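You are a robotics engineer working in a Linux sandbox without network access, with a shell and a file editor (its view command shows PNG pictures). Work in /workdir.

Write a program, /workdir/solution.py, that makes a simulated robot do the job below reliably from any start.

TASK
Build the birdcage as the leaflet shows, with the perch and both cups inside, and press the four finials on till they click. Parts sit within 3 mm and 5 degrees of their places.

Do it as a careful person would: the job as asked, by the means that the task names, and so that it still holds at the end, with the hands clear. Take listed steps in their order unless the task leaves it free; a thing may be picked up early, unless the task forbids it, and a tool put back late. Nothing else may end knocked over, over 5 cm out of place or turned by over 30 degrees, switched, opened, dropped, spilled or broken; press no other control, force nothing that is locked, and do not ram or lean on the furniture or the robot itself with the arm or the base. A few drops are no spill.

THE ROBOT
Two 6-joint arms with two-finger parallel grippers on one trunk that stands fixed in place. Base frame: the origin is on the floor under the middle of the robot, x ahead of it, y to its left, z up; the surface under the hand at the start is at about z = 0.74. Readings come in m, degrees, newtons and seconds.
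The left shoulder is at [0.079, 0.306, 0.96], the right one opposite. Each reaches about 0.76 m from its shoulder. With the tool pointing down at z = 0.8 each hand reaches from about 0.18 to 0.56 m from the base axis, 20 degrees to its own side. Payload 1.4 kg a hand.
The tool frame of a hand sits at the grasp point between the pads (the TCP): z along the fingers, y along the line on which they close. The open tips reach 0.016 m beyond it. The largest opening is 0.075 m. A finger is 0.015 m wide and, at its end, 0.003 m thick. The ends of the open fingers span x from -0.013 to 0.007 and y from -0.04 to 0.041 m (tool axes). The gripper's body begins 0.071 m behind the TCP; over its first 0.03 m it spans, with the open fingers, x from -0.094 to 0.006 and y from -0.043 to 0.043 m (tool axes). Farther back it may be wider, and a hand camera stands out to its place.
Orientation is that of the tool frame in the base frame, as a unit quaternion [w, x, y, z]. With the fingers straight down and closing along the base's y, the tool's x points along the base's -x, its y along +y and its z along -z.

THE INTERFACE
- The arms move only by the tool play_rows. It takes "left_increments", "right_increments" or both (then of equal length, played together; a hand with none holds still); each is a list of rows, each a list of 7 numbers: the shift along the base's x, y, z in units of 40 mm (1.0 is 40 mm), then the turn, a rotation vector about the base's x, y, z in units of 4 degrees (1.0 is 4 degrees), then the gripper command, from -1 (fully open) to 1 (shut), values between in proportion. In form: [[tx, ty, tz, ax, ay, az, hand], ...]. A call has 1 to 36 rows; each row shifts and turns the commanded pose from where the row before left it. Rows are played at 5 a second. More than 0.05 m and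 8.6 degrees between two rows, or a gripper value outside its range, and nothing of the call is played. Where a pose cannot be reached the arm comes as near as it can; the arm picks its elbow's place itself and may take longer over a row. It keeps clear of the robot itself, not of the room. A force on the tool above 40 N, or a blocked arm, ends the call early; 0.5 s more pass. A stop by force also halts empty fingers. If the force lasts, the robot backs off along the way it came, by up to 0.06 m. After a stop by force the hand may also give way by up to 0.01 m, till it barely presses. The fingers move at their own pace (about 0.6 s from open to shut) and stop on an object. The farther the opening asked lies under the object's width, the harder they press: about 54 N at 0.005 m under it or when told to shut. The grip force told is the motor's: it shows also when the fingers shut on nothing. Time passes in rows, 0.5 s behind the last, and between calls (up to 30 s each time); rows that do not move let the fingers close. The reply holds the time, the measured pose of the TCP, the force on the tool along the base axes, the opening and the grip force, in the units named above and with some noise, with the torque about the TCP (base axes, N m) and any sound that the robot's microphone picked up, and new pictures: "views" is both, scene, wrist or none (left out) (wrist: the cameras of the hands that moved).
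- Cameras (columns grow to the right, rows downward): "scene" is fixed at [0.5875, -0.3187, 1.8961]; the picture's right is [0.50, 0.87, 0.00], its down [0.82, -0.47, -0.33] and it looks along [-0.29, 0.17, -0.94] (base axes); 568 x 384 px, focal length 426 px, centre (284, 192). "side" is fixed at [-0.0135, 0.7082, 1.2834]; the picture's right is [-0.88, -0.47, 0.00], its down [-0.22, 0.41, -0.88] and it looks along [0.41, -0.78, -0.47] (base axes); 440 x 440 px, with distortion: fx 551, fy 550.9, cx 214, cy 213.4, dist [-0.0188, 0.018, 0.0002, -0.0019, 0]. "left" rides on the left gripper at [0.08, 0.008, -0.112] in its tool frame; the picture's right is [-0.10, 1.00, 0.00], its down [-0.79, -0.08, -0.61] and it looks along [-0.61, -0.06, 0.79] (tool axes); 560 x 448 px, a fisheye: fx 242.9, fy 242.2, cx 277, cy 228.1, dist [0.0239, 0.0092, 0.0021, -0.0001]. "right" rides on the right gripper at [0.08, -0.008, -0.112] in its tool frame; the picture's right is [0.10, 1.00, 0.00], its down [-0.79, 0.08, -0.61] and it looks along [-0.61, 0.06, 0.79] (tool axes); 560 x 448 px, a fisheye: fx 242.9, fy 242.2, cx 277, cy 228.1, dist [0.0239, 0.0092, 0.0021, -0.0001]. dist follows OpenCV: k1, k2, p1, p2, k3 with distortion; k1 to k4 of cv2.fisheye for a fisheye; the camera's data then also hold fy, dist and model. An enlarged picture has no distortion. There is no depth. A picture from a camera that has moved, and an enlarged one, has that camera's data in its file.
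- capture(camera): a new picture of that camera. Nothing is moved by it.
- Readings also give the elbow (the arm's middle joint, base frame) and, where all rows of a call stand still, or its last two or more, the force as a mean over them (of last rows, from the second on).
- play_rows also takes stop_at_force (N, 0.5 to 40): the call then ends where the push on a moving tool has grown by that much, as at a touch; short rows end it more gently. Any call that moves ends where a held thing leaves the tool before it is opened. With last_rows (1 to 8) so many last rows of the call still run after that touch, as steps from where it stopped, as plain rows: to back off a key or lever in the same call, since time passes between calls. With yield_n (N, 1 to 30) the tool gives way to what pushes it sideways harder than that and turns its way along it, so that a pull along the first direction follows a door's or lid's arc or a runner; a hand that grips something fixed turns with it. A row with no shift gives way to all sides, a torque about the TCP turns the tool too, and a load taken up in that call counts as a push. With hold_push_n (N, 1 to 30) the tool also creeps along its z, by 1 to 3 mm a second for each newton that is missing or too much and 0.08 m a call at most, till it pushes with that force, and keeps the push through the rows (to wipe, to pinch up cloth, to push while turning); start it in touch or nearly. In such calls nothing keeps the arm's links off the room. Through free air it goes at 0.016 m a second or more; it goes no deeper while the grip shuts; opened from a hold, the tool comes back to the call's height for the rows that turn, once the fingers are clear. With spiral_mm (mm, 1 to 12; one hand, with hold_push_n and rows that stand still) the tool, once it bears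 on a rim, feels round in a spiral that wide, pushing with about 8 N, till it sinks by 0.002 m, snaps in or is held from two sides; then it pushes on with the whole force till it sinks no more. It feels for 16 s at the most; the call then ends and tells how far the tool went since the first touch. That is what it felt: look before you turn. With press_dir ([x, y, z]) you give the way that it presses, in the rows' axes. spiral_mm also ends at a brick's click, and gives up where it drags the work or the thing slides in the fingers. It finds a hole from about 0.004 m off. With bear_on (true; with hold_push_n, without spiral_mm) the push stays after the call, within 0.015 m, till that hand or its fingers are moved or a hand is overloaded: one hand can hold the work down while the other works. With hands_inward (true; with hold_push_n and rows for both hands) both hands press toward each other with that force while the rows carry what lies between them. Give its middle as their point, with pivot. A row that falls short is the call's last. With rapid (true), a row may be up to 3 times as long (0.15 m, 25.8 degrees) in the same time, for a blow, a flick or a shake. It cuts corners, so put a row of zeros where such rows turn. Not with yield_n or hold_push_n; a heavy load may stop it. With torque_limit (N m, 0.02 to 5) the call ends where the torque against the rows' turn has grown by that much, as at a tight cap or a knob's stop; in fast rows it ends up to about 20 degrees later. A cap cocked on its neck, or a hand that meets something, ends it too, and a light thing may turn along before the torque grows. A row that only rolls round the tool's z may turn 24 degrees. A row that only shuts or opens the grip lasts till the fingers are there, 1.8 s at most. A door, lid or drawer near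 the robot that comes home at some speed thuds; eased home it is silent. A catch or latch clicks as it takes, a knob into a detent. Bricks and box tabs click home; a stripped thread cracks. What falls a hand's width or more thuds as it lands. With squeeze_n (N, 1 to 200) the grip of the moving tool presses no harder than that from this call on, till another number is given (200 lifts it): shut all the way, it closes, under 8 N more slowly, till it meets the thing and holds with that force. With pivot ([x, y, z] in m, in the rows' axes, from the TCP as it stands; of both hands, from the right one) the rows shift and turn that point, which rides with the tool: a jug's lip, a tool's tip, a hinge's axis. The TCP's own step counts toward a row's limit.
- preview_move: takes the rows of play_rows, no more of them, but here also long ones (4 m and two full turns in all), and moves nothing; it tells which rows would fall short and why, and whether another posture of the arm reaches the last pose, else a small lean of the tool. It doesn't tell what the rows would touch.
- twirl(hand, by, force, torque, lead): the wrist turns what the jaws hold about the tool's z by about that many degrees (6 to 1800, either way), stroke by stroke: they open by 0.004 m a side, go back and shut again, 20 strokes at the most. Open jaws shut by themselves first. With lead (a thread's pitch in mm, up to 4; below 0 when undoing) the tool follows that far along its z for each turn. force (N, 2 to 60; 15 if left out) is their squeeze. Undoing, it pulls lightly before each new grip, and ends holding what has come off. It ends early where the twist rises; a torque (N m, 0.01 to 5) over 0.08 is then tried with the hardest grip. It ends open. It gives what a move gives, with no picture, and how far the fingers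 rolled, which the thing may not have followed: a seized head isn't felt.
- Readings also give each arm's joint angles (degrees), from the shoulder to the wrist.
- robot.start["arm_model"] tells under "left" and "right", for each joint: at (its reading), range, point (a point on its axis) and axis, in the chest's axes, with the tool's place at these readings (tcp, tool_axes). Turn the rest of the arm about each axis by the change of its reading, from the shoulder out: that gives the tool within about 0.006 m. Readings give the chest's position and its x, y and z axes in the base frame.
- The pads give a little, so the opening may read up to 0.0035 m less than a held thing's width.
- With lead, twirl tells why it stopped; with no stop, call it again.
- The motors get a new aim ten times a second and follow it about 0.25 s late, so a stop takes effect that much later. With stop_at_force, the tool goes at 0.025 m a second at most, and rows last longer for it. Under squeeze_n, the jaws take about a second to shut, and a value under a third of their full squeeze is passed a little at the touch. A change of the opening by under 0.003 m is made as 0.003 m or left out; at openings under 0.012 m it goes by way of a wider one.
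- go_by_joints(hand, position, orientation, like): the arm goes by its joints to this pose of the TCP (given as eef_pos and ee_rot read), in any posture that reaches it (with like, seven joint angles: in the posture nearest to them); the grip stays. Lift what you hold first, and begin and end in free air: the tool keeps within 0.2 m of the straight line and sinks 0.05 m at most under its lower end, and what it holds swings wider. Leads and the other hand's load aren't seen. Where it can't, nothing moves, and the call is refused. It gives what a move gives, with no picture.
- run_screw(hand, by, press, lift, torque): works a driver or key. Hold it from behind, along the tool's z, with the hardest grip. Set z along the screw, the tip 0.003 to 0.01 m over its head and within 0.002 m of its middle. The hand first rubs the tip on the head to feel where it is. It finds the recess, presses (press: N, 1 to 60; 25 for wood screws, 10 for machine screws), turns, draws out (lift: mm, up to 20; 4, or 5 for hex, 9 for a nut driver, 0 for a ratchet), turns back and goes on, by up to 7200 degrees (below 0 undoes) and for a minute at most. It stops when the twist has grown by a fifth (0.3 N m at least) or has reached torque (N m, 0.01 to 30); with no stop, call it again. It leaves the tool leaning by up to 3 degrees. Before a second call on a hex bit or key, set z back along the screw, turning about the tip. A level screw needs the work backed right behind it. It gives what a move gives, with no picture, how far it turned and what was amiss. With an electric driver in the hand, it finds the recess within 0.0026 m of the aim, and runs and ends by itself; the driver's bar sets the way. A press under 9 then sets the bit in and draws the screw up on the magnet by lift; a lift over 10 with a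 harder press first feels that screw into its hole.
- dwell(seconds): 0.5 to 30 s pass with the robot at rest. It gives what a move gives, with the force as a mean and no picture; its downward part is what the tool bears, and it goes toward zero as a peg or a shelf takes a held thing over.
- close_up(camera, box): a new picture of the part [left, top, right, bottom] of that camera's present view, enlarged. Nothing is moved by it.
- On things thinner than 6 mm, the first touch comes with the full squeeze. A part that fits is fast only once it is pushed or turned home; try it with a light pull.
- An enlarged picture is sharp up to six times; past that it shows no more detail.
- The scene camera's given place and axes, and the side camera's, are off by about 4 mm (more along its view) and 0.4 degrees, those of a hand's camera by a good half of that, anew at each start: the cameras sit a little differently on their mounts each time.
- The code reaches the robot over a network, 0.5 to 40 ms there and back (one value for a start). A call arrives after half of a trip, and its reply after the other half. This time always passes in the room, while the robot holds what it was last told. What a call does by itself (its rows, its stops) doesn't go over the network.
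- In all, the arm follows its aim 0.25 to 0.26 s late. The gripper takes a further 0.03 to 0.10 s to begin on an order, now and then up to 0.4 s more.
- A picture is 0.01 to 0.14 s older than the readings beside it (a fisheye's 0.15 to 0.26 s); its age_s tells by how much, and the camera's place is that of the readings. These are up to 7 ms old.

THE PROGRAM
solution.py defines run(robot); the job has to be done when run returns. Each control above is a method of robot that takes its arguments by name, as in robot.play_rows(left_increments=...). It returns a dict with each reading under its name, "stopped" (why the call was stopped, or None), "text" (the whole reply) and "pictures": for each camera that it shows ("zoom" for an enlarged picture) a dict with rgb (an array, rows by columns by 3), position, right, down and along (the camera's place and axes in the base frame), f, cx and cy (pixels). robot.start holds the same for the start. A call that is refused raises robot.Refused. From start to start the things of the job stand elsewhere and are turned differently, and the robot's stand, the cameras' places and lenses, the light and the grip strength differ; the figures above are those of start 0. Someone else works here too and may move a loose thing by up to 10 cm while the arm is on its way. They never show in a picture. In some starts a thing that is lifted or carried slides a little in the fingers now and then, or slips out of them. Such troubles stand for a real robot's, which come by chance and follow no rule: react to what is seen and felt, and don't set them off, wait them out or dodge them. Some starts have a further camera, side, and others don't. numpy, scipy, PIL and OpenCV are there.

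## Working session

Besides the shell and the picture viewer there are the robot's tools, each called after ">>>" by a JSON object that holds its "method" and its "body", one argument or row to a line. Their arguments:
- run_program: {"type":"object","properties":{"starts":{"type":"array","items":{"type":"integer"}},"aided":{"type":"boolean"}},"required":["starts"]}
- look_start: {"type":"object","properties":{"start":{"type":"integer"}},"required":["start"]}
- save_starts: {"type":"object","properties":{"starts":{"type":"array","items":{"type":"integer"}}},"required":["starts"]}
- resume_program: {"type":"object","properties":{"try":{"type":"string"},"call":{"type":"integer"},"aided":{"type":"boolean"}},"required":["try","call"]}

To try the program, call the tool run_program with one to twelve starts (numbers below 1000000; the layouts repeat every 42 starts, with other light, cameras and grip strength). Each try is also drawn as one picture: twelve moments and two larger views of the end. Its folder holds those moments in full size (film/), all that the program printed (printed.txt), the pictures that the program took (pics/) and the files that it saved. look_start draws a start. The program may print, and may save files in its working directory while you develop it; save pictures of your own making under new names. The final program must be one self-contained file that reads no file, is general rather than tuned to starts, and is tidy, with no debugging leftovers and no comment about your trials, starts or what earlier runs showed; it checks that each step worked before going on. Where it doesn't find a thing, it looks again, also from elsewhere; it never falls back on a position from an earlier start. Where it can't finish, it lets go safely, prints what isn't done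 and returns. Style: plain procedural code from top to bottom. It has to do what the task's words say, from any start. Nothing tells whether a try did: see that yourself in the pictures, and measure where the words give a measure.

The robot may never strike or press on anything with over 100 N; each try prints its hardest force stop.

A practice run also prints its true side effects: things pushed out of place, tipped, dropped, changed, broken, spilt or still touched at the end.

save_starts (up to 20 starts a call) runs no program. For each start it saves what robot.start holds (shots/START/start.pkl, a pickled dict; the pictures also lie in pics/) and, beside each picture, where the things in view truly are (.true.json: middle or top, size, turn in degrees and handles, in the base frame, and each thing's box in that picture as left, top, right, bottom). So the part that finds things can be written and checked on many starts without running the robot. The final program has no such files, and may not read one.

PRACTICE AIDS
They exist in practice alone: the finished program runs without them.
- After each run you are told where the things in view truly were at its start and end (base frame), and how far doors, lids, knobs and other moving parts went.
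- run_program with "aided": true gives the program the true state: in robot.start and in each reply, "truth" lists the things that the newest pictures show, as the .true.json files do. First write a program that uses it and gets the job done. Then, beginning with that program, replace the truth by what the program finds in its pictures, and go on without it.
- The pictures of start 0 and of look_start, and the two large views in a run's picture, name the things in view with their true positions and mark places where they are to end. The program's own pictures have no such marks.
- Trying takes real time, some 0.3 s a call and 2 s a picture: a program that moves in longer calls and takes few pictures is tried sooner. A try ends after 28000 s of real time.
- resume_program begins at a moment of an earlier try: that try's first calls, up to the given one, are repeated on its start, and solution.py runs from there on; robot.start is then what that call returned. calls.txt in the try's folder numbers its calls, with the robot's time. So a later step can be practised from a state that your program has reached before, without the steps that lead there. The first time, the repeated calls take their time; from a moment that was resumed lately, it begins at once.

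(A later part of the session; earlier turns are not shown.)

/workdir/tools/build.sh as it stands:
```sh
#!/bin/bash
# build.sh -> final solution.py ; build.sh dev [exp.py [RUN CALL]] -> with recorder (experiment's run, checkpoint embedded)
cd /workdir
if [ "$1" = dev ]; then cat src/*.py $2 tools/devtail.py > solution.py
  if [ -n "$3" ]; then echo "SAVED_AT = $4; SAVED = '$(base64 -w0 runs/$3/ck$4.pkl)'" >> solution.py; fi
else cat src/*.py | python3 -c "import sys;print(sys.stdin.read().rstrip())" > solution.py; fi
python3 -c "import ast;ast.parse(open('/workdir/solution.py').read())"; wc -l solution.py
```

View /workdir/my/a.png

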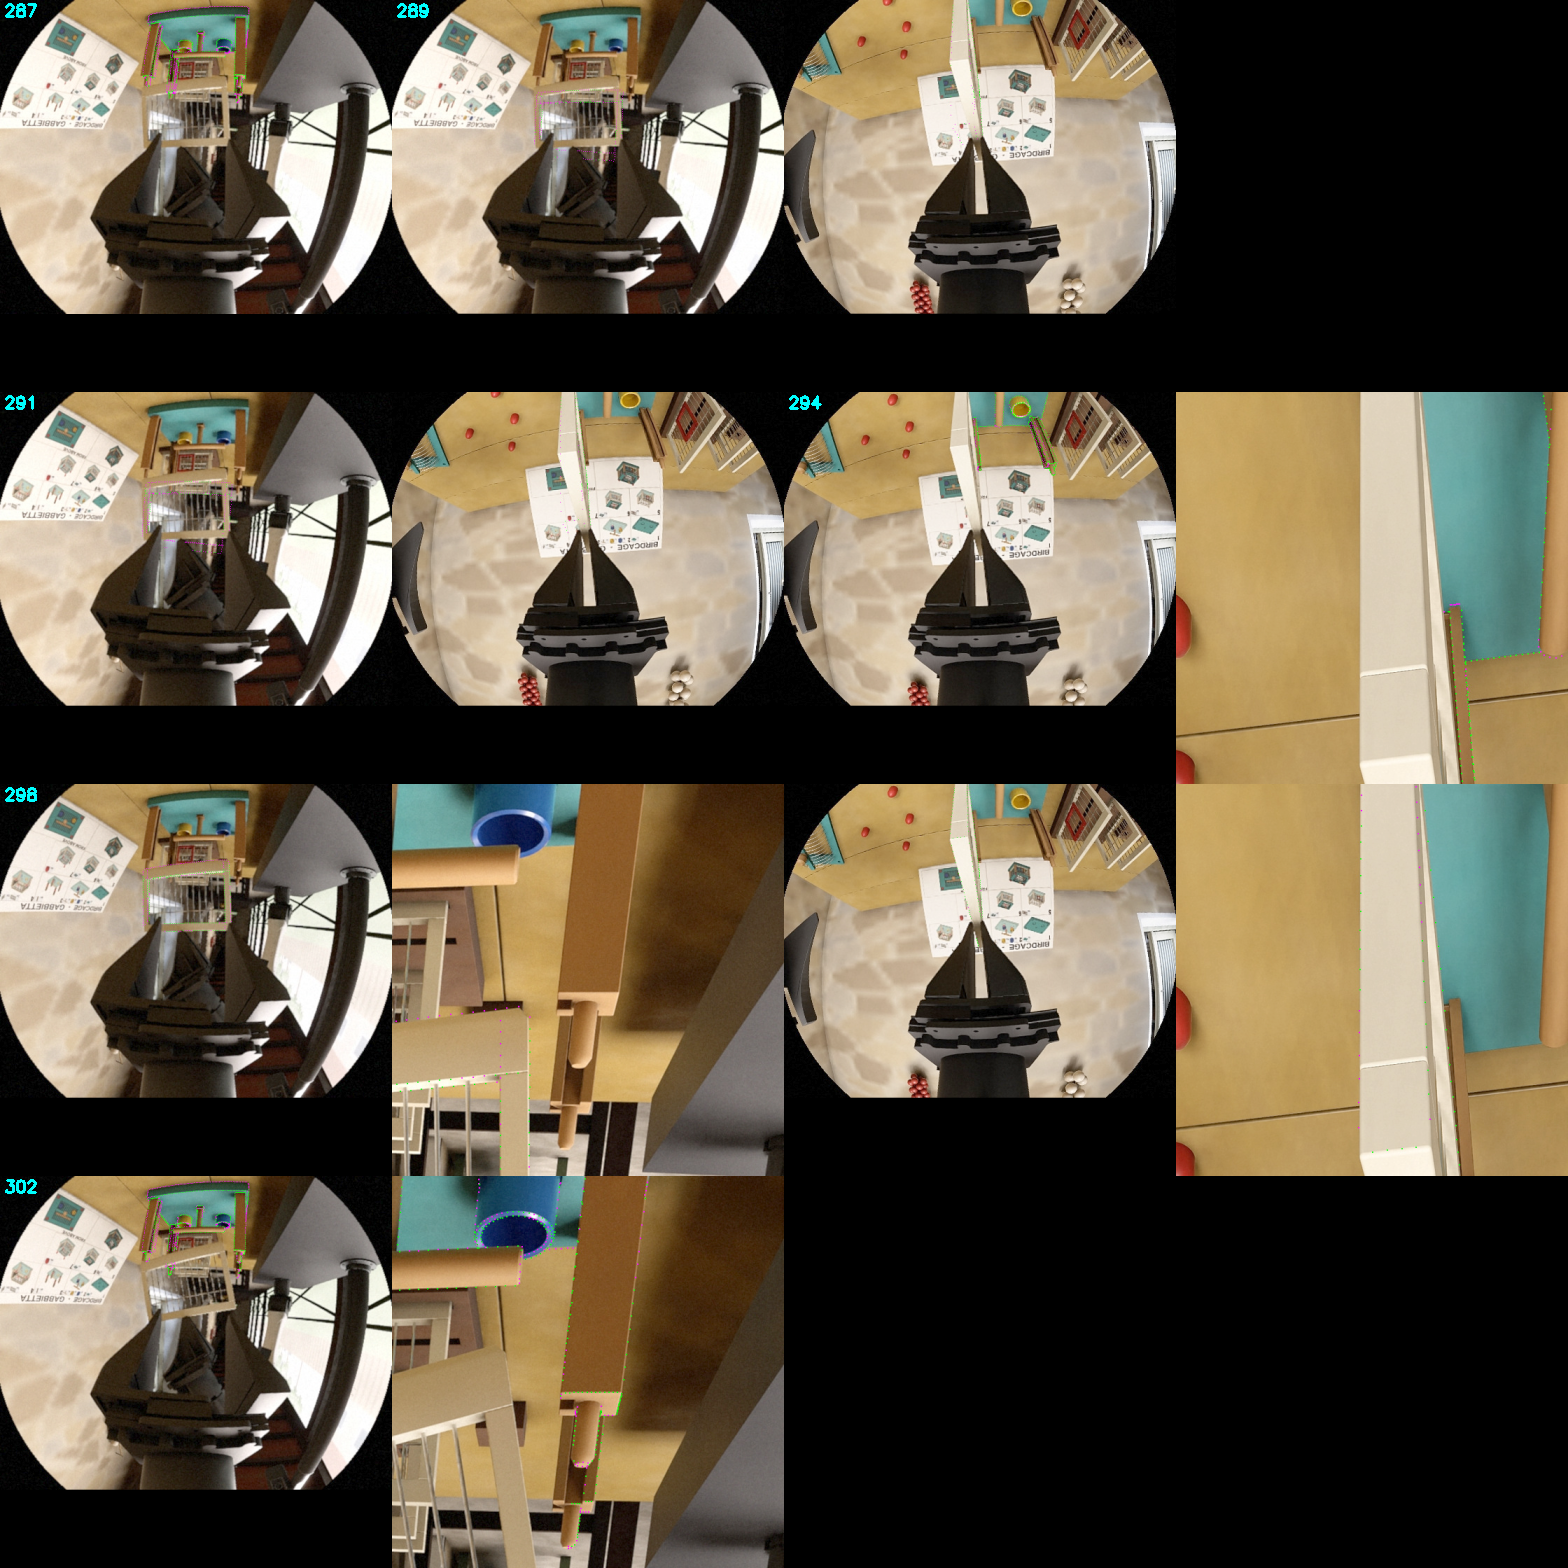

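```bash
cd /workdir && tools/build.sh && python3 tools/lint.py && sed -n 1,505p solution.py
```

```text
2354 solution.py
unused top: ['run']
grip_of shadows {'lift'}
triple blanks 0 ends ' PLACED))\n    withdraw(robot)\n'
"""Build the birdcage of the leaflet with two arms, guided by models fitted to the pictures."""
import contextlib
import itertools

import cv2
import numpy as np
from scipy.spatial import ConvexHull
from scipy.spatial.transform import Rotation

MM = 0.001
DEG = np.pi / 180
TABLE = 0.74
X, Y, Z = np.eye(3)
RNG = np.random.default_rng(1)


# ---------------------------------------------------------------- geometry

def unit(v):
    return v / np.maximum(np.linalg.norm(v, axis=-1, keepdims=True), 1e-12)


def norm(v):
    return np.linalg.norm(v, axis=-1)


def turn(vector):
    """The pose that turns about the origin by a rotation vector."""
    T = np.eye(4)
    T[:3, :3] = cv2.Rodrigues(np.array(vector, float))[0]
    return T


def shift(*vector):
    T = np.eye(4)
    T[:3, 3] = np.ravel(vector)
    return T


def about(point, vector):
    return shift(point) @ turn(vector) @ shift(-np.asarray(point))


def place(x, y, z, yaw=0.0):
    return shift(x, y, z) @ turn(yaw * Z)


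def inv(T):
    return np.linalg.inv(T)


def apply(T, points):
    return np.asarray(points) @ T[:3, :3].T + T[:3, 3]


def rotation_of(T):
    return Rotation.from_matrix(T[:3, :3]).as_rotvec()


def yaw_of(T):
    return np.arctan2(T[1, 0] - T[0, 1], T[0, 0] + T[1, 1])


def angle(a, b):
    return np.arccos(np.clip(unit(a) @ unit(b), -1, 1))


def wrap(a, period=2 * np.pi):
    return (a + period / 2) % period - period / 2


def twist(vector):
    """The pose of a small motion (shift, turn about the base's origin)."""
    v, w = np.asarray(vector[:3]), np.asarray(vector[3:])
    return shift(v + np.cross(w, v) / 2 + np.cross(w, np.cross(w, v)) / 6) @ turn(w)


def freedom(T, shifts=(0, 0, 0), turns=(0, 0, 0)):
    """Twists along and about the axes of a frame, scaled by their spreads (mm, degrees)."""
    rows = [np.r_[T[:3, k] * s * MM, 0, 0, 0] for k, s in enumerate(shifts) if s]
    rows += [np.r_[np.cross(T[:3, 3], T[:3, k]), T[:3, k]] * s * DEG for k, s in enumerate(turns) if s]
    return np.array(rows).reshape(-1, 6)


# ---------------------------------------------------------------- how the materials look

# Hue, its half width and soft rim (degrees); least and most saturation; least and most brightness.
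HUES = {'teal': (176, 28, 14, 0.2, 1.0, 0.06, 9), 'red': (0, 12, 8, 0.5, 1.0, 0.06, 9),
        'blue': (228, 20, 12, 0.25, 1.0, 0.02, 9), 'yellow': (39, 11, 8, 0.62, 1.0, 0.1, 9),
        'wood': (27, 8, 6, 0.42, 1.0, 0.08, 9), 'cream': (45, 180, 1, 0.0, 0.42, 0.3, 9),
        'brown': (14, 14, 8, 0.3, 0.8, 0.03, 0.7), 'black': (0, 180, 1, 0.0, 1.0, 0.001, 0.22),
        'tenon': (50, 35, 25, 0.22, 1.0, 0.06, 9)}      # wood in the light that the teal floor throws back
COLOURS = list(HUES)
FAINT = 0.12         # an edge of this slope counts half
FULL_EDGE = 190      # the value of a clear edge in the 8-bit edge maps
PIXEL_NOISE = 1.0


# ---------------------------------------------------------------- shapes (in mm)

def shape():
    """Solids hide things, blocks are kept clear of; edges and turned outlines show in pictures."""
    return {'solids': [], 'blocks': [], 'edges': [], 'turned': []}


def solid(part, corners):
    corners = np.array(corners, float) * MM
    planes = np.unique(ConvexHull(corners).equations.round(6), axis=0)
    middle = (corners.min(0) + corners.max(0)) / 2
    part['solids'].append({'planes': planes, 'corners': corners, 'middle': middle,
                           'radius': norm(corners - middle).max()})


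def edge(part, a, b, face1, face2, colour, step=3.0):
    """A straight outer edge between two faces, given by their normals."""
    a, b = np.array(a, float), np.array(b, float)
    count = max(3, int(norm(b - a) / step))
    for s in (np.arange(count) + 1) / (count + 1):
        part['edges'].append(np.r_[(a + s * (b - a)) * MM, unit(b - a), face1, face2, COLOURS.index(colour)])


def box(part, low, high, colour=None, step=3.0, skip=()):
    """A box; with a colour it has edges too, except round the faces in skip (as '-z')."""
    solid(part, list(itertools.product(*zip(low, high))))
    for k in range(3 if colour else 0):
        i, j = (k + 1) % 3, (k + 2) % 3
        for si, sj in itertools.product((0, 1), repeat=2):
            if '-+'[si] + 'xyz'[i] in skip or '-+'[sj] + 'xyz'[j] in skip:
                continue
            a, b = np.array(low, float), np.array(high, float)
            a[i] = b[i] = (low, high)[si][i]
            a[j] = b[j] = (low, high)[sj][j]
            edge(part, a, b, np.eye(3)[i] * (2 * si - 1), np.eye(3)[j] * (2 * sj - 1), colour, step)


def outline(part, corners, z, face, colour, step=3.0):
    """The rim of a level face: its corners go round with the material on their left."""
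    for a, b in zip(corners, corners[1:] + corners[:1]):
        edge(part, (*a, z), (*b, z), face, unit(np.array([b[1] - a[1], a[0] - b[0], 0.0])), colour, step)


def square_hole(part, x, y, z, width, colour):
    h = width / 2
    outline(part, [(x - h, y - h), (x - h, y + h), (x + h, y + h), (x + h, y - h)], z, Z, colour, 2.0)


def circle(part, middle, radius, face, wall, colour, count=24, axis=Z):
    """A round edge; face and wall are normals as (outward, along the axis)."""
    u = np.roll(axis, 1)
    for a in np.arange(count) * 2 * np.pi / count:
        out = u * np.cos(a) + np.cross(axis, u) * np.sin(a)
        part['edges'].append(np.r_[(np.array(middle) + radius * out) * MM, np.cross(axis, out),
                                   face[0] * out + face[1] * axis, wall[0] * out + wall[1] * axis,
                                   COLOURS.index(colour)])


def turned(part, middle, profile, colour, axis=Z, step=1.5):
    """A convex body of revolution; profile lists (radius, height) from its foot up."""
    u, profile = np.roll(axis, 1), np.array(profile, float)
    ring = [u * np.cos(a) + np.cross(axis, u) * np.sin(a) for a in np.arange(12) * np.pi / 6]
    solid(part, [np.array(middle) + r * out + h * axis for r, h in profile for out in ring])
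    for a, b in zip(profile, profile[1:]):
        count = max(1, int(norm(b - a) / step))
        normal = unit(np.array([b[1] - a[1], a[0] - b[0]]))
        for s in (np.arange(count) + 0.5) / count:
            r, h = a + s * (b - a)
            part['turned'].append(np.r_[(np.array(middle) + h * axis) * MM, axis, r * MM, normal,
                                        COLOURS.index(colour)])


def finish(part, *blocks):
    part['blocks'] = np.array(blocks, float).reshape(-1, 2, 3) * MM
    part['edges'] = np.array(part['edges']).reshape(-1, 13)
    part['turned'] = np.array(part['turned']).reshape(-1, 10)
    return part


# ---------------------------------------------------------------- the kit (in mm)

CORNERS = [(-90, -65), (90, -65), (90, 65), (-90, 65)]    # of the floor, whose +y is the perch's side
PERCH_HOLE = (0, 18)
RECESSES = {'seed cup': (-50, -28), 'water cup': (50, -28)}
FLOOR_TOP, RECESS_DEPTH, POST_HEIGHT, PANEL_HEIGHT, ROOF_PLATE = 24, 8, 130, 128, 8


def floor_shape():
    part = shape()
    box(part, (-106, -81, 0), (106, 81, FLOOR_TOP), 'teal')
    for x, y in CORNERS:
        square_hole(part, x, y, FLOOR_TOP, 15, 'teal')
    square_hole(part, *PERCH_HOLE, FLOOR_TOP, 13, 'teal')
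    for x, y in RECESSES.values():
        circle(part, (x, y, FLOOR_TOP), 18.5, (0, 1), (-1, 0), 'teal', 40)
    return finish(part, ((-106, -81, 0), (106, 81, FLOOR_TOP)))


def post_shape():
    """From its shoulder up; the grooves face +x and +y."""
    part, g, top = shape(), 4.5, POST_HEIGHT
    rim = [(-10, -10), (10, -10), (10, -g), (5, -g), (5, g), (10, g), (10, 10), (g, 10), (g, 5), (-g, 5),
           (-g, 10), (-10, 10)]
    outline(part, rim, top, Z, 'wood', 1.5)
    for i in (0, 1, 5, 6, 10, 11):
        a, b = (np.array([*rim[(i + k) % 12], 0.0]) for k in (0, 1))
        edge(part, a, b, -Z, unit(np.cross(b - a, Z)), 'tenon', 0.7)
    for i in (0, 1, 2, 5, 6, 7, 10, 11):
        a, b, c = (np.array([*rim[(i + k) % 12], 0.0]) for k in (-1, 0, 1))
        edge(part, b, b + top * Z, unit(np.cross(b - a, Z)), unit(np.cross(c - b, Z)), 'wood', 4)
    for low, high in (((-10, -10), (5, 5)), ((-10, -10), (10, -g)), ((-10, -10), (-g, 10)), ((g, g), (10, 10))):
        box(part, (*low, 0), (*high, top))
    box(part, (-7, -7, -14.2), (7, 7, 0), 'tenon', 1.5, ('+z', '-z'))      # down to its chamfer
    outline(part, [(-7, -7), (7, -7), (7, 7), (-7, 7)], -14.2, -Z, 'tenon', 0.5)
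    turned(part, (0, 0, top), [(4, 0), (4, 17.5), (2.4, 20)], 'wood')
    circle(part, (0, 0, top + 20), 2.4, (0, 1), (0.8, 0.6), 'wood', 8)
    return finish(part, ((-10, -10, 0), (10, 10, top)), ((-7, -7, -16), (7, 7, 0)), ((-4, -4, top), (4, 4, top + 20)))


def panel_shape(width):
    part, h, top = shape(), width / 2, PANEL_HEIGHT
    box(part, (-h, -4, top - 14), (h, 4, top), 'cream', 4, ('-x', '+x'))
    box(part, (-h, -4, 0), (h, 4, 22), 'cream', 4, ('-x', '+x'))
    for k in (-1, 1):
        box(part, (min(k * h, k * (h - 10)), -4, 0), (max(k * h, k * (h - 10)), 4, top), 'cream', 4, ('-z', '+z'))
        edge(part, (k * h, -4, top), (k * h, 4, top), k * X, Z, 'cream', 2)
        edge(part, (k * h, -4, 0), (k * h, 4, 0), k * X, -Z, 'cream', 2)
    return finish(part, ((-h, -4, 0), (h, 4, top)))


def perch_shape():
    """From its shoulder up; the bar runs along x."""
    part = shape()
    box(part, (-6, -6, -15), (6, 6, 0), 'wood', 1.5, ('+z',))
    box(part, (-8, -8, 0), (8, 8, 7), 'wood', 2)
    turned(part, (0, 0, 0), [(6, 7), (6, 59.5)], 'wood', Z, 3)
    turned(part, (0, 0, 59.5), [(6.5, -58), (6.5, 58)], 'wood', X, 4)
    for k in (-1, 1):
        circle(part, (58 * k, 0, 59.5), 6.5, (0, k), (1, 0), 'wood', 16, X)
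    return finish(part, ((-7, -7, -15), (7, 7, 53)), ((-58, -6, 53), (58, 6, 66)))


def cup_shape(colour):
    part = shape()
    turned(part, (0, 0, 0), [(18, 1.5), (18, 31)], colour, step=3)
    circle(part, (0, 0, 1.5), 18, (0, -1), (1, 0), colour, 48)
    circle(part, (0, 0, 31), 18, (0.7, 0.7), (1, 0), colour, 48)
    circle(part, (0, 0, 32), 17, (-0.45, 0.89), (0.7, 0.7), colour, 40)
    circle(part, (0, 0, 31), 15, (-0.45, 0.89), (-1, 0), colour, 40)
    return finish(part, ((-16, -16, 0), (16, 16, 32)))


def roof_shape():
    part = shape()
    box(part, (-103, -78, 0), (103, 78, ROOF_PLATE), 'teal')
    for x, y in CORNERS:
        circle(part, (x, y, ROOF_PLATE), 4.5, (0, 1), (-1, 0), 'teal', 16)
    turned(part, (0, 0, 0), [(13, 62), (13, 76), (8, 81)], 'wood')
    circle(part, (0, 0, 81), 8, (0, 1), (0.7, 0.7), 'wood', 16)
    solid(part, [(x, y, z) for x in (-68, 68) for y, z in ((-54, 8), (54, 8), (-7, 52), (7, 52))])
    return finish(part, ((-103, -78, 0), (103, 78, ROOF_PLATE)), ((-68, -50, 8), (68, 50, 26)),
                  ((-68, -30, 26), (68, 30, 44)), ((-68, -7, 44), (68, 7, 52)), ((-11, -11, 52), (11, 11, 81)))


def finial_shape():
    part = shape()
    turned(part, (0, 0, 0), [(9, 0), (9, 15), (6.3, 21.3), (1.9, 25)], 'red', step=0.8)
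    circle(part, (0, 0, 0), 9, (0, -1), (1, 0), 'red', 40)
    circle(part, (0, 0, 15), 9, (0.92, 0.39), (1, 0), 'red', 40)
    circle(part, (0, 0, 21.3), 6.3, (0.64, 0.77), (0.92, 0.39), 'red', 24)
    circle(part, (0, 0, 25), 1.9, (0, 1), (0.7, 0.7), 'red', 6)
    return finish(part, ((-8, -8, 0), (8, 8, 23)))


def rack_shape():
    """The panels' rack with the posts' holder and the perch's stand, from under the first panel."""
    part = shape()
    blocks = [((-96, -15, 0), (96, 153, 18.5)), ((-36, 180, 0), (56, 268, 22)), ((-127, 192, 0), (-83, 236, 22))]
    for low, high in blocks:
        box(part, low, high, 'brown', 5)
    return finish(part, *blocks)


def leaflet_shape():
    """The leaning card, from the middle of its foot."""
    part, face = shape(), unit(np.array([-271, 0, 140.0]))
    solid(part, [(x, y, z) for x, z in ((0, 0), (140, 271), (142, 0)) for y in (-212, 212)])
    edge(part, (0, -212, 0), (0, 212, 0), face, -Z, 'cream', 8)
    for k in (-1, 1):
        edge(part, (0, 212 * k, 0), (140, 212 * k, 271), face, k * Y, 'cream', 8)
    return finish(part, *[((z * 0.48 - 4, -218, z), (220, 218, z + 30)) for z in range(0, 290, 30)])


def finger_shape(half):
    """Both fingers in the tool's frame at this half opening."""
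    part = shape()
    front = [(6.37, 2.6, 14.58), (6.37, 5.28, 0), (6.37, 7.43, -12), (6.37, 13.74, -27), (6.37, 23.3, -50)]
    back = [(-4.51, 0, 14.58), (-17.54, 0, 0), (-27.98, 0, -17), (-38.29, 0, -33), (-80, 0, -50)]
    for side in (1, -1):
        a, b = ([(x, side * (half + y), z) for x, y, z in rim] for rim in (front, back))
        solid(part, a + b + [(x, side * half, z) for x, _, z in a])
        for k in range(4):
            edge(part, a[k], a[k + 1], X, side * Y, 'black', 1.5)
        for k in range(3):
            edge(part, b[k], b[k + 1], -side * Y, unit(Z - X), 'black', 1.5)
        edge(part, b[0], (6.37, side * half, 14.58), -side * Y, Z, 'black', 1.5)
        edge(part, a[0], (6.37, side * half, 14.58), X, Z, 'black', 1.5)
    return finish(part)


SHAPES = {'floor': floor_shape(), 'rack': rack_shape(), 'roof': roof_shape(), 'perch': perch_shape(),
          'post': post_shape(), 'finial': finial_shape(), 'seed cup': cup_shape('yellow'),
          'water cup': cup_shape('blue'), 'door panel': panel_shape(169), 'long panel': panel_shape(169),
          'short panel': panel_shape(119), 'leaflet': leaflet_shape()}
IN_RACK = {'door panel': place(0, 0, 0.006), 'long panel': place(0, 0.046, 0.006),
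           'short panel 1': place(0, 0.092, 0.006), 'short panel 2': place(0, 0.138, 0.006),
           'post 1': place(-0.018, 0.198, 0.022, -90 * DEG), 'post 2': place(-0.018, 0.25, 0.022, -90 * DEG),
           'post 3': place(0.038, 0.198, 0.022, -90 * DEG), 'post 4': place(0.038, 0.25, 0.022, -90 * DEG),
           'perch': place(-0.105, 0.214, 0.022, 90 * DEG)}

CUPS = list(RECESSES)
POSTS = [f'post {k}' for k in (1, 2, 3, 4)]
PANELS = ['long panel', 'short panel 1', 'short panel 2', 'door panel']
FINIALS = [f'finial {k}' for k in (1, 2, 3, 4)]
ROUND = range(0, 360, 15)


def seats(spots, z, yaws):
    return np.array([[place(x * MM, y * MM, z * MM, yaw * DEG) for yaw in yaws] for x, y in spots])


# Where each kind of part belongs on the floor, as the leaflet shows it: per seat, the ways it may be turned.
ROOF_LEVEL = FLOOR_TOP + POST_HEIGHT
SEATS = {**{name: seats([spot], FLOOR_TOP - RECESS_DEPTH, ROUND) for name, spot in RECESSES.items()},
         'perch': seats([PERCH_HOLE], FLOOR_TOP, (0, 180)),
         'post': np.vstack([seats([corner], FLOOR_TOP, [90 * k]) for k, corner in enumerate(CORNERS)]),
         'long panel': seats([(0, 65)], FLOOR_TOP, (0, 180)), 'door panel': seats([(0, -65)], FLOOR_TOP, (0, 180)),
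         'short panel': seats([(-90, 0), (90, 0)], FLOOR_TOP, (90, 270)),
         'roof': seats([(0, 0)], ROOF_LEVEL, (0, 180)), 'finial': seats(CORNERS, ROOF_LEVEL + ROOF_PLATE, ROUND)}

# Per kind: the gripped point, the yaws to grip it from, where the pads meet it, its width there, the opening
# to come with, how high to lift it, how far it slides into its seat (mm and degrees), and the squeeze (N).
GRIPS = {'floor': ((0, -28, 20.5), (90, 270), (1, 0, 11), 63, 75, 30, 0, 200),
         'cup': ((0, 0, 23.5), ROUND, (-2, 0, 6), 36, 56, 30, RECESS_DEPTH, 30),
         'perch': ((0, 0, 59), (0, 180), (-6, 0, -9), 13, 34, 35, 15, 200),
         'post': ((0, 0, 108), (0, 90, 180, 270), (-4, 0, 0), 20, 38, 35, 16, 200),
         'panel': ((0, 0, 121), (0, 180), (-7, 0, -6), 8, 24, 40, POST_HEIGHT, 200),
         'roof': ((0, 0, 69), ROUND, (-3, 0, 4), 26, 50, 30, 20, 200),
         'finial': ((0, 0, 9), ROUND, (1, 0, 11), 18, 32, 30, 12, 200)}

# The same for parts of the rack that have toppled: they are pinched with the fingertips, a panel by a stile.
PINCHES = {'perch': ((0, 0, 32), (90, 270), (1, 0, 10.5), 12, 30, 35, 15, 200),
           'post': ((0, 0, 80), (0, 90, 180, 270), (1, 0, 8), 20, 40, 35, 16, 200),
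           **{kind: ((stile, 0, 60), (90, 270), (1, 0, 12.5), 10, 18, 35, POST_HEIGHT, 200)
              for kind, stile in (('long panel', 79.7), ('door panel', 79.7), ('short panel', 54.7))}}


def kind_of(name):
    return name.rstrip(' 1234')


def shape_of(name):
    return SHAPES[kind_of(name)]


def grip_of(name):
    entry = PINCHES[kind_of(name)] if toppled(name) else GRIPS[kind_of(name).split()[-1]]
    point, yaws, pad, width, opening, lift, depth, squeeze = entry
    return {'point': np.array(point) * MM, 'yaws': np.array(yaws) * DEG, 'pad': np.array(pad) * MM, 'width': width * MM,
            'opening': opening * MM, 'lift': lift * MM, 'depth': depth * MM, 'squeeze': squeeze}


def lying(name):
    """A round part on its side, with its top toward x."""
    grip = grip_of(name)
    return shift(grip['width'] / 2 * Z) @ turn(90 * DEG * Y) @ shift(-grip['point'])


# ---------------------------------------------------------------- the arms

SIDE = {'left': 1, 'right': -1}
LOWEST = np.array([-140, -88, 27, -88, -88, -118]) * DEG
HIGHEST = np.array([140, 118, 175, 88, 88, 118]) * DEG
LINKS = [(2, 1, (0.06, 0, 0.96)), (1, 1, (0.02, 0, 0)), (1, 1, (0, 0, 0.264)), (1, 1, (-0.06, 0, 0.245)),
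         (0, -1, (0, 0, 0.074)), (2, 1, (0, 0, 0))]      # axis, its sense, place on the link before
WRIST_TO_TOOL = shift(0.044, 0, 0.1663)
STIFFNESS = np.array([400, 400, 400, 40, 25, 25])       # of the joints, N m per radian
WIDEST = 0.075
FINGERTIP = np.array([0.002, 0, 0.015])                 # in the tool's frame


def frames(hand, q):
    """The frames of the six joints and of the tool, for one posture or many."""
    q = np.asarray(q)
    T, result = shift(0, 0.3 * SIDE[hand], 0), []
    for k, (axis, sense, offset) in enumerate(LINKS):
        step = np.tile(shift(offset), q.shape[:-1] + (1, 1))
        i, j = (axis + 1) % 3, (axis + 2) % 3
        step[..., i, i] = step[..., j, j] = np.cos(q[..., k])
        step[..., j, i] = sense * np.sin(q[..., k])
        step[..., i, j] = -step[..., j, i]
        T = T @ step
        result.append(T)
    return result + [T @ WRIST_TO_TOOL]


def joints(hand, T):
    """The posture for a tool pose; out of reach, its elbow angle is negative."""
    x, z = T[..., :3, 0], T[..., :3, 2]
    wrist = (T @ inv(WRIST_TO_TOOL))[..., :3, 3] - [0.06, 0.3 * SIDE[hand], 0.96]
    azimuth = np.arctan2(wrist[..., 1], wrist[..., 0])
    c, s = np.cos(azimuth), np.sin(azimuth)
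    pitch = np.arctan2(z[..., 0] * c + z[..., 1] * s, z[..., 2]) % (2 * np.pi)
    yaw = np.arcsin(np.clip(z[..., 1] * c - z[..., 0] * s, -1, 1))
    ahead = np.stack([np.cos(pitch) * c, np.cos(pitch) * s, -np.sin(pitch)], -1)
    roll = np.arctan2((ahead * np.cross(x, z)).sum(-1), (ahead * x).sum(-1))
    out = np.hypot(wrist[..., 0], wrist[..., 1]) - 0.02 - 0.074 * np.sin(pitch)
    up = wrist[..., 2] - 0.074 * np.cos(pitch)
    upper, fore = 0.264, np.hypot(0.06, 0.245)
    cosine = (out ** 2 + up ** 2 - upper ** 2 - fore ** 2) / (2 * upper * fore)
    bent = np.arccos(np.clip(cosine, -1, 1))
    shoulder = np.arctan2(out, up) - np.arctan2(fore * np.sin(bent), upper + fore * np.cos(bent))
    elbow = np.where(cosine > 1, -cosine, bent + np.arctan2(0.06, 0.245))
    return np.stack([azimuth, shoulder, elbow, pitch - shoulder - elbow, yaw, roll], -1)


def leeway(q):
    """How far a posture is from the joints' limits."""
    return np.minimum(q - LOWEST, HIGHEST - q).min(-1)


def pointing(yaw, tilt=0.0):
    """The tool pointing down, with its camera looking toward yaw and its fingers tilted that way."""
    return turn(yaw * Z) @ turn(-tilt * Y) @ np.diag([-1.0, 1, -1, 1])


def hand_balls(hand, opening):
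    """Balls (x, y, z, radius) that fill the fingers but for their very tips, the body and the camera."""
    rows = [(6, 2, -10, 4, 3), (0, 2.7, -15, 4, 3), (-9, 3.5, -20, 3, 3), (-19, 5, -25, 1, 3),
            (-32, 8, -36, -2, 3), (-46, 11, -62, -5, 4), (-62, 13, -80, -7, 4)]
    balls = [(x, side * (opening / MM / 2 + r), z, r) for z, r, back, front, count in rows
             for x in np.linspace(back, front, count) for side in (1, -1)]
    balls += [(x, y, -85, 17) for x in (-78, -44, -10) for y in (-28, 0, 28)]
    balls += [(-44, 0, -110, 38), (-44, 0, -140, 42), (-44, 0, -170, 50)]
    balls += [(78, 8 * SIDE[hand], -118, 23), (50, 0, -128, 14), (20, 0, -128, 14)]
    return np.array(balls) * MM


def arm_balls(hand, q):
    """Balls along the upper arm, the forearm and the wrist with its motor, for many postures."""
    links = frames(hand, q)
    f = [T[..., :3, 3] for T in links]
    middles = [f[a] + s * (f[a + 1] - f[a]) for a in (1, 2) for s in (0.25, 0.5, 0.75, 1)] + [(f[3] + f[4]) / 2]
    middles += [f[4] - out * links[3][..., :3, 0] for out in (0.05, 0.082)]
    radii = np.broadcast_to([[0.05]] * 9 + [[0.042]] * 2, np.shape(q)[:-1] + (11, 1))
    return np.concatenate([np.stack(middles, -2), radii], -1)


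def part_balls(part):
    """Balls on a grid that fill a part's blocks."""
    balls = []
    for low, high in part['blocks']:
        r = min((high - low).min() / 2, 0.01)
        lines = [np.linspace(a + r, b - r, int(np.ceil((b - a - 2 * r) / 0.022 - 1e-6)) + 1) for a, b in zip(low, high)]
        balls += [(*middle, r) for middle in itertools.product(*lines)]
    return np.array(balls)


def carried(T, balls):
    """Balls moved by one pose or by many."""
    middles = balls[..., :3] @ np.swapaxes(T[..., :3, :3], -1, -2) + T[..., None, :3, 3]
    return np.concatenate([middles, np.broadcast_to(balls[..., 3:], middles.shape[:-1] + (1,))], -1)


def gap(balls, bodies):
    """The least distance from each set of balls to the bodies, up to 0.05 m."""
    flat = balls.reshape(-1, 4)
    result = np.full(len(flat), 0.05)
    for part, T in bodies:
        local = (flat[:, :3] - T[:3, 3]) @ T[:3, :3]
        for low, high in part['blocks']:
            out = np.maximum(low - local, local - high)
            far = out.max(1)
            near = np.nonzero(far - flat[:, 3] < result)[0]
            distance = norm(np.maximum(out[near], 0)) + np.minimum(far[near], 0) - flat[near, 3]
            result[near] = np.minimum(result[near], distance)
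    return result.reshape(balls.shape[:-1]).min(-1)


def bulk(*blocks):
    part = shape()
    for low, high in blocks:
        box(part, low, high)
    return finish(part, *blocks)


TABLE_TOP = (bulk(((-500, -2000, 0), (2000, 2000, TABLE / MM))), np.eye(4))
TRUNK = (bulk(((-150, -440, 794), (169, 440, 860)), ((-60, -45, 860), (50, 45, 1400))), np.eye(4))
SHOULDERS = (bulk(*[((-10, y - 65, 860), (130, y + 65, 1010)) for y in (-300, 300)]), np.eye(4))
PLATFORM = (bulk(((-150, -430, 797), (164, 430, 856))), np.eye(4))
ARM_BULK = {1: bulk(((-45, -50, -40), (45, 50, 300))), 2: bulk(((-100, -50, -40), (40, 50, 285))),
            3: bulk(((-108, -35, 40), (40, 35, 108))),
            6: bulk(((-94, -50, -215), (6, 50, -50)), ((0, -25, -140), (95, 25, -100)),
                    ((-40, -25, -50), (6, 25, 14)))}      # by the index of the frame that carries it


# ---------------------------------------------------------------- pictures
```

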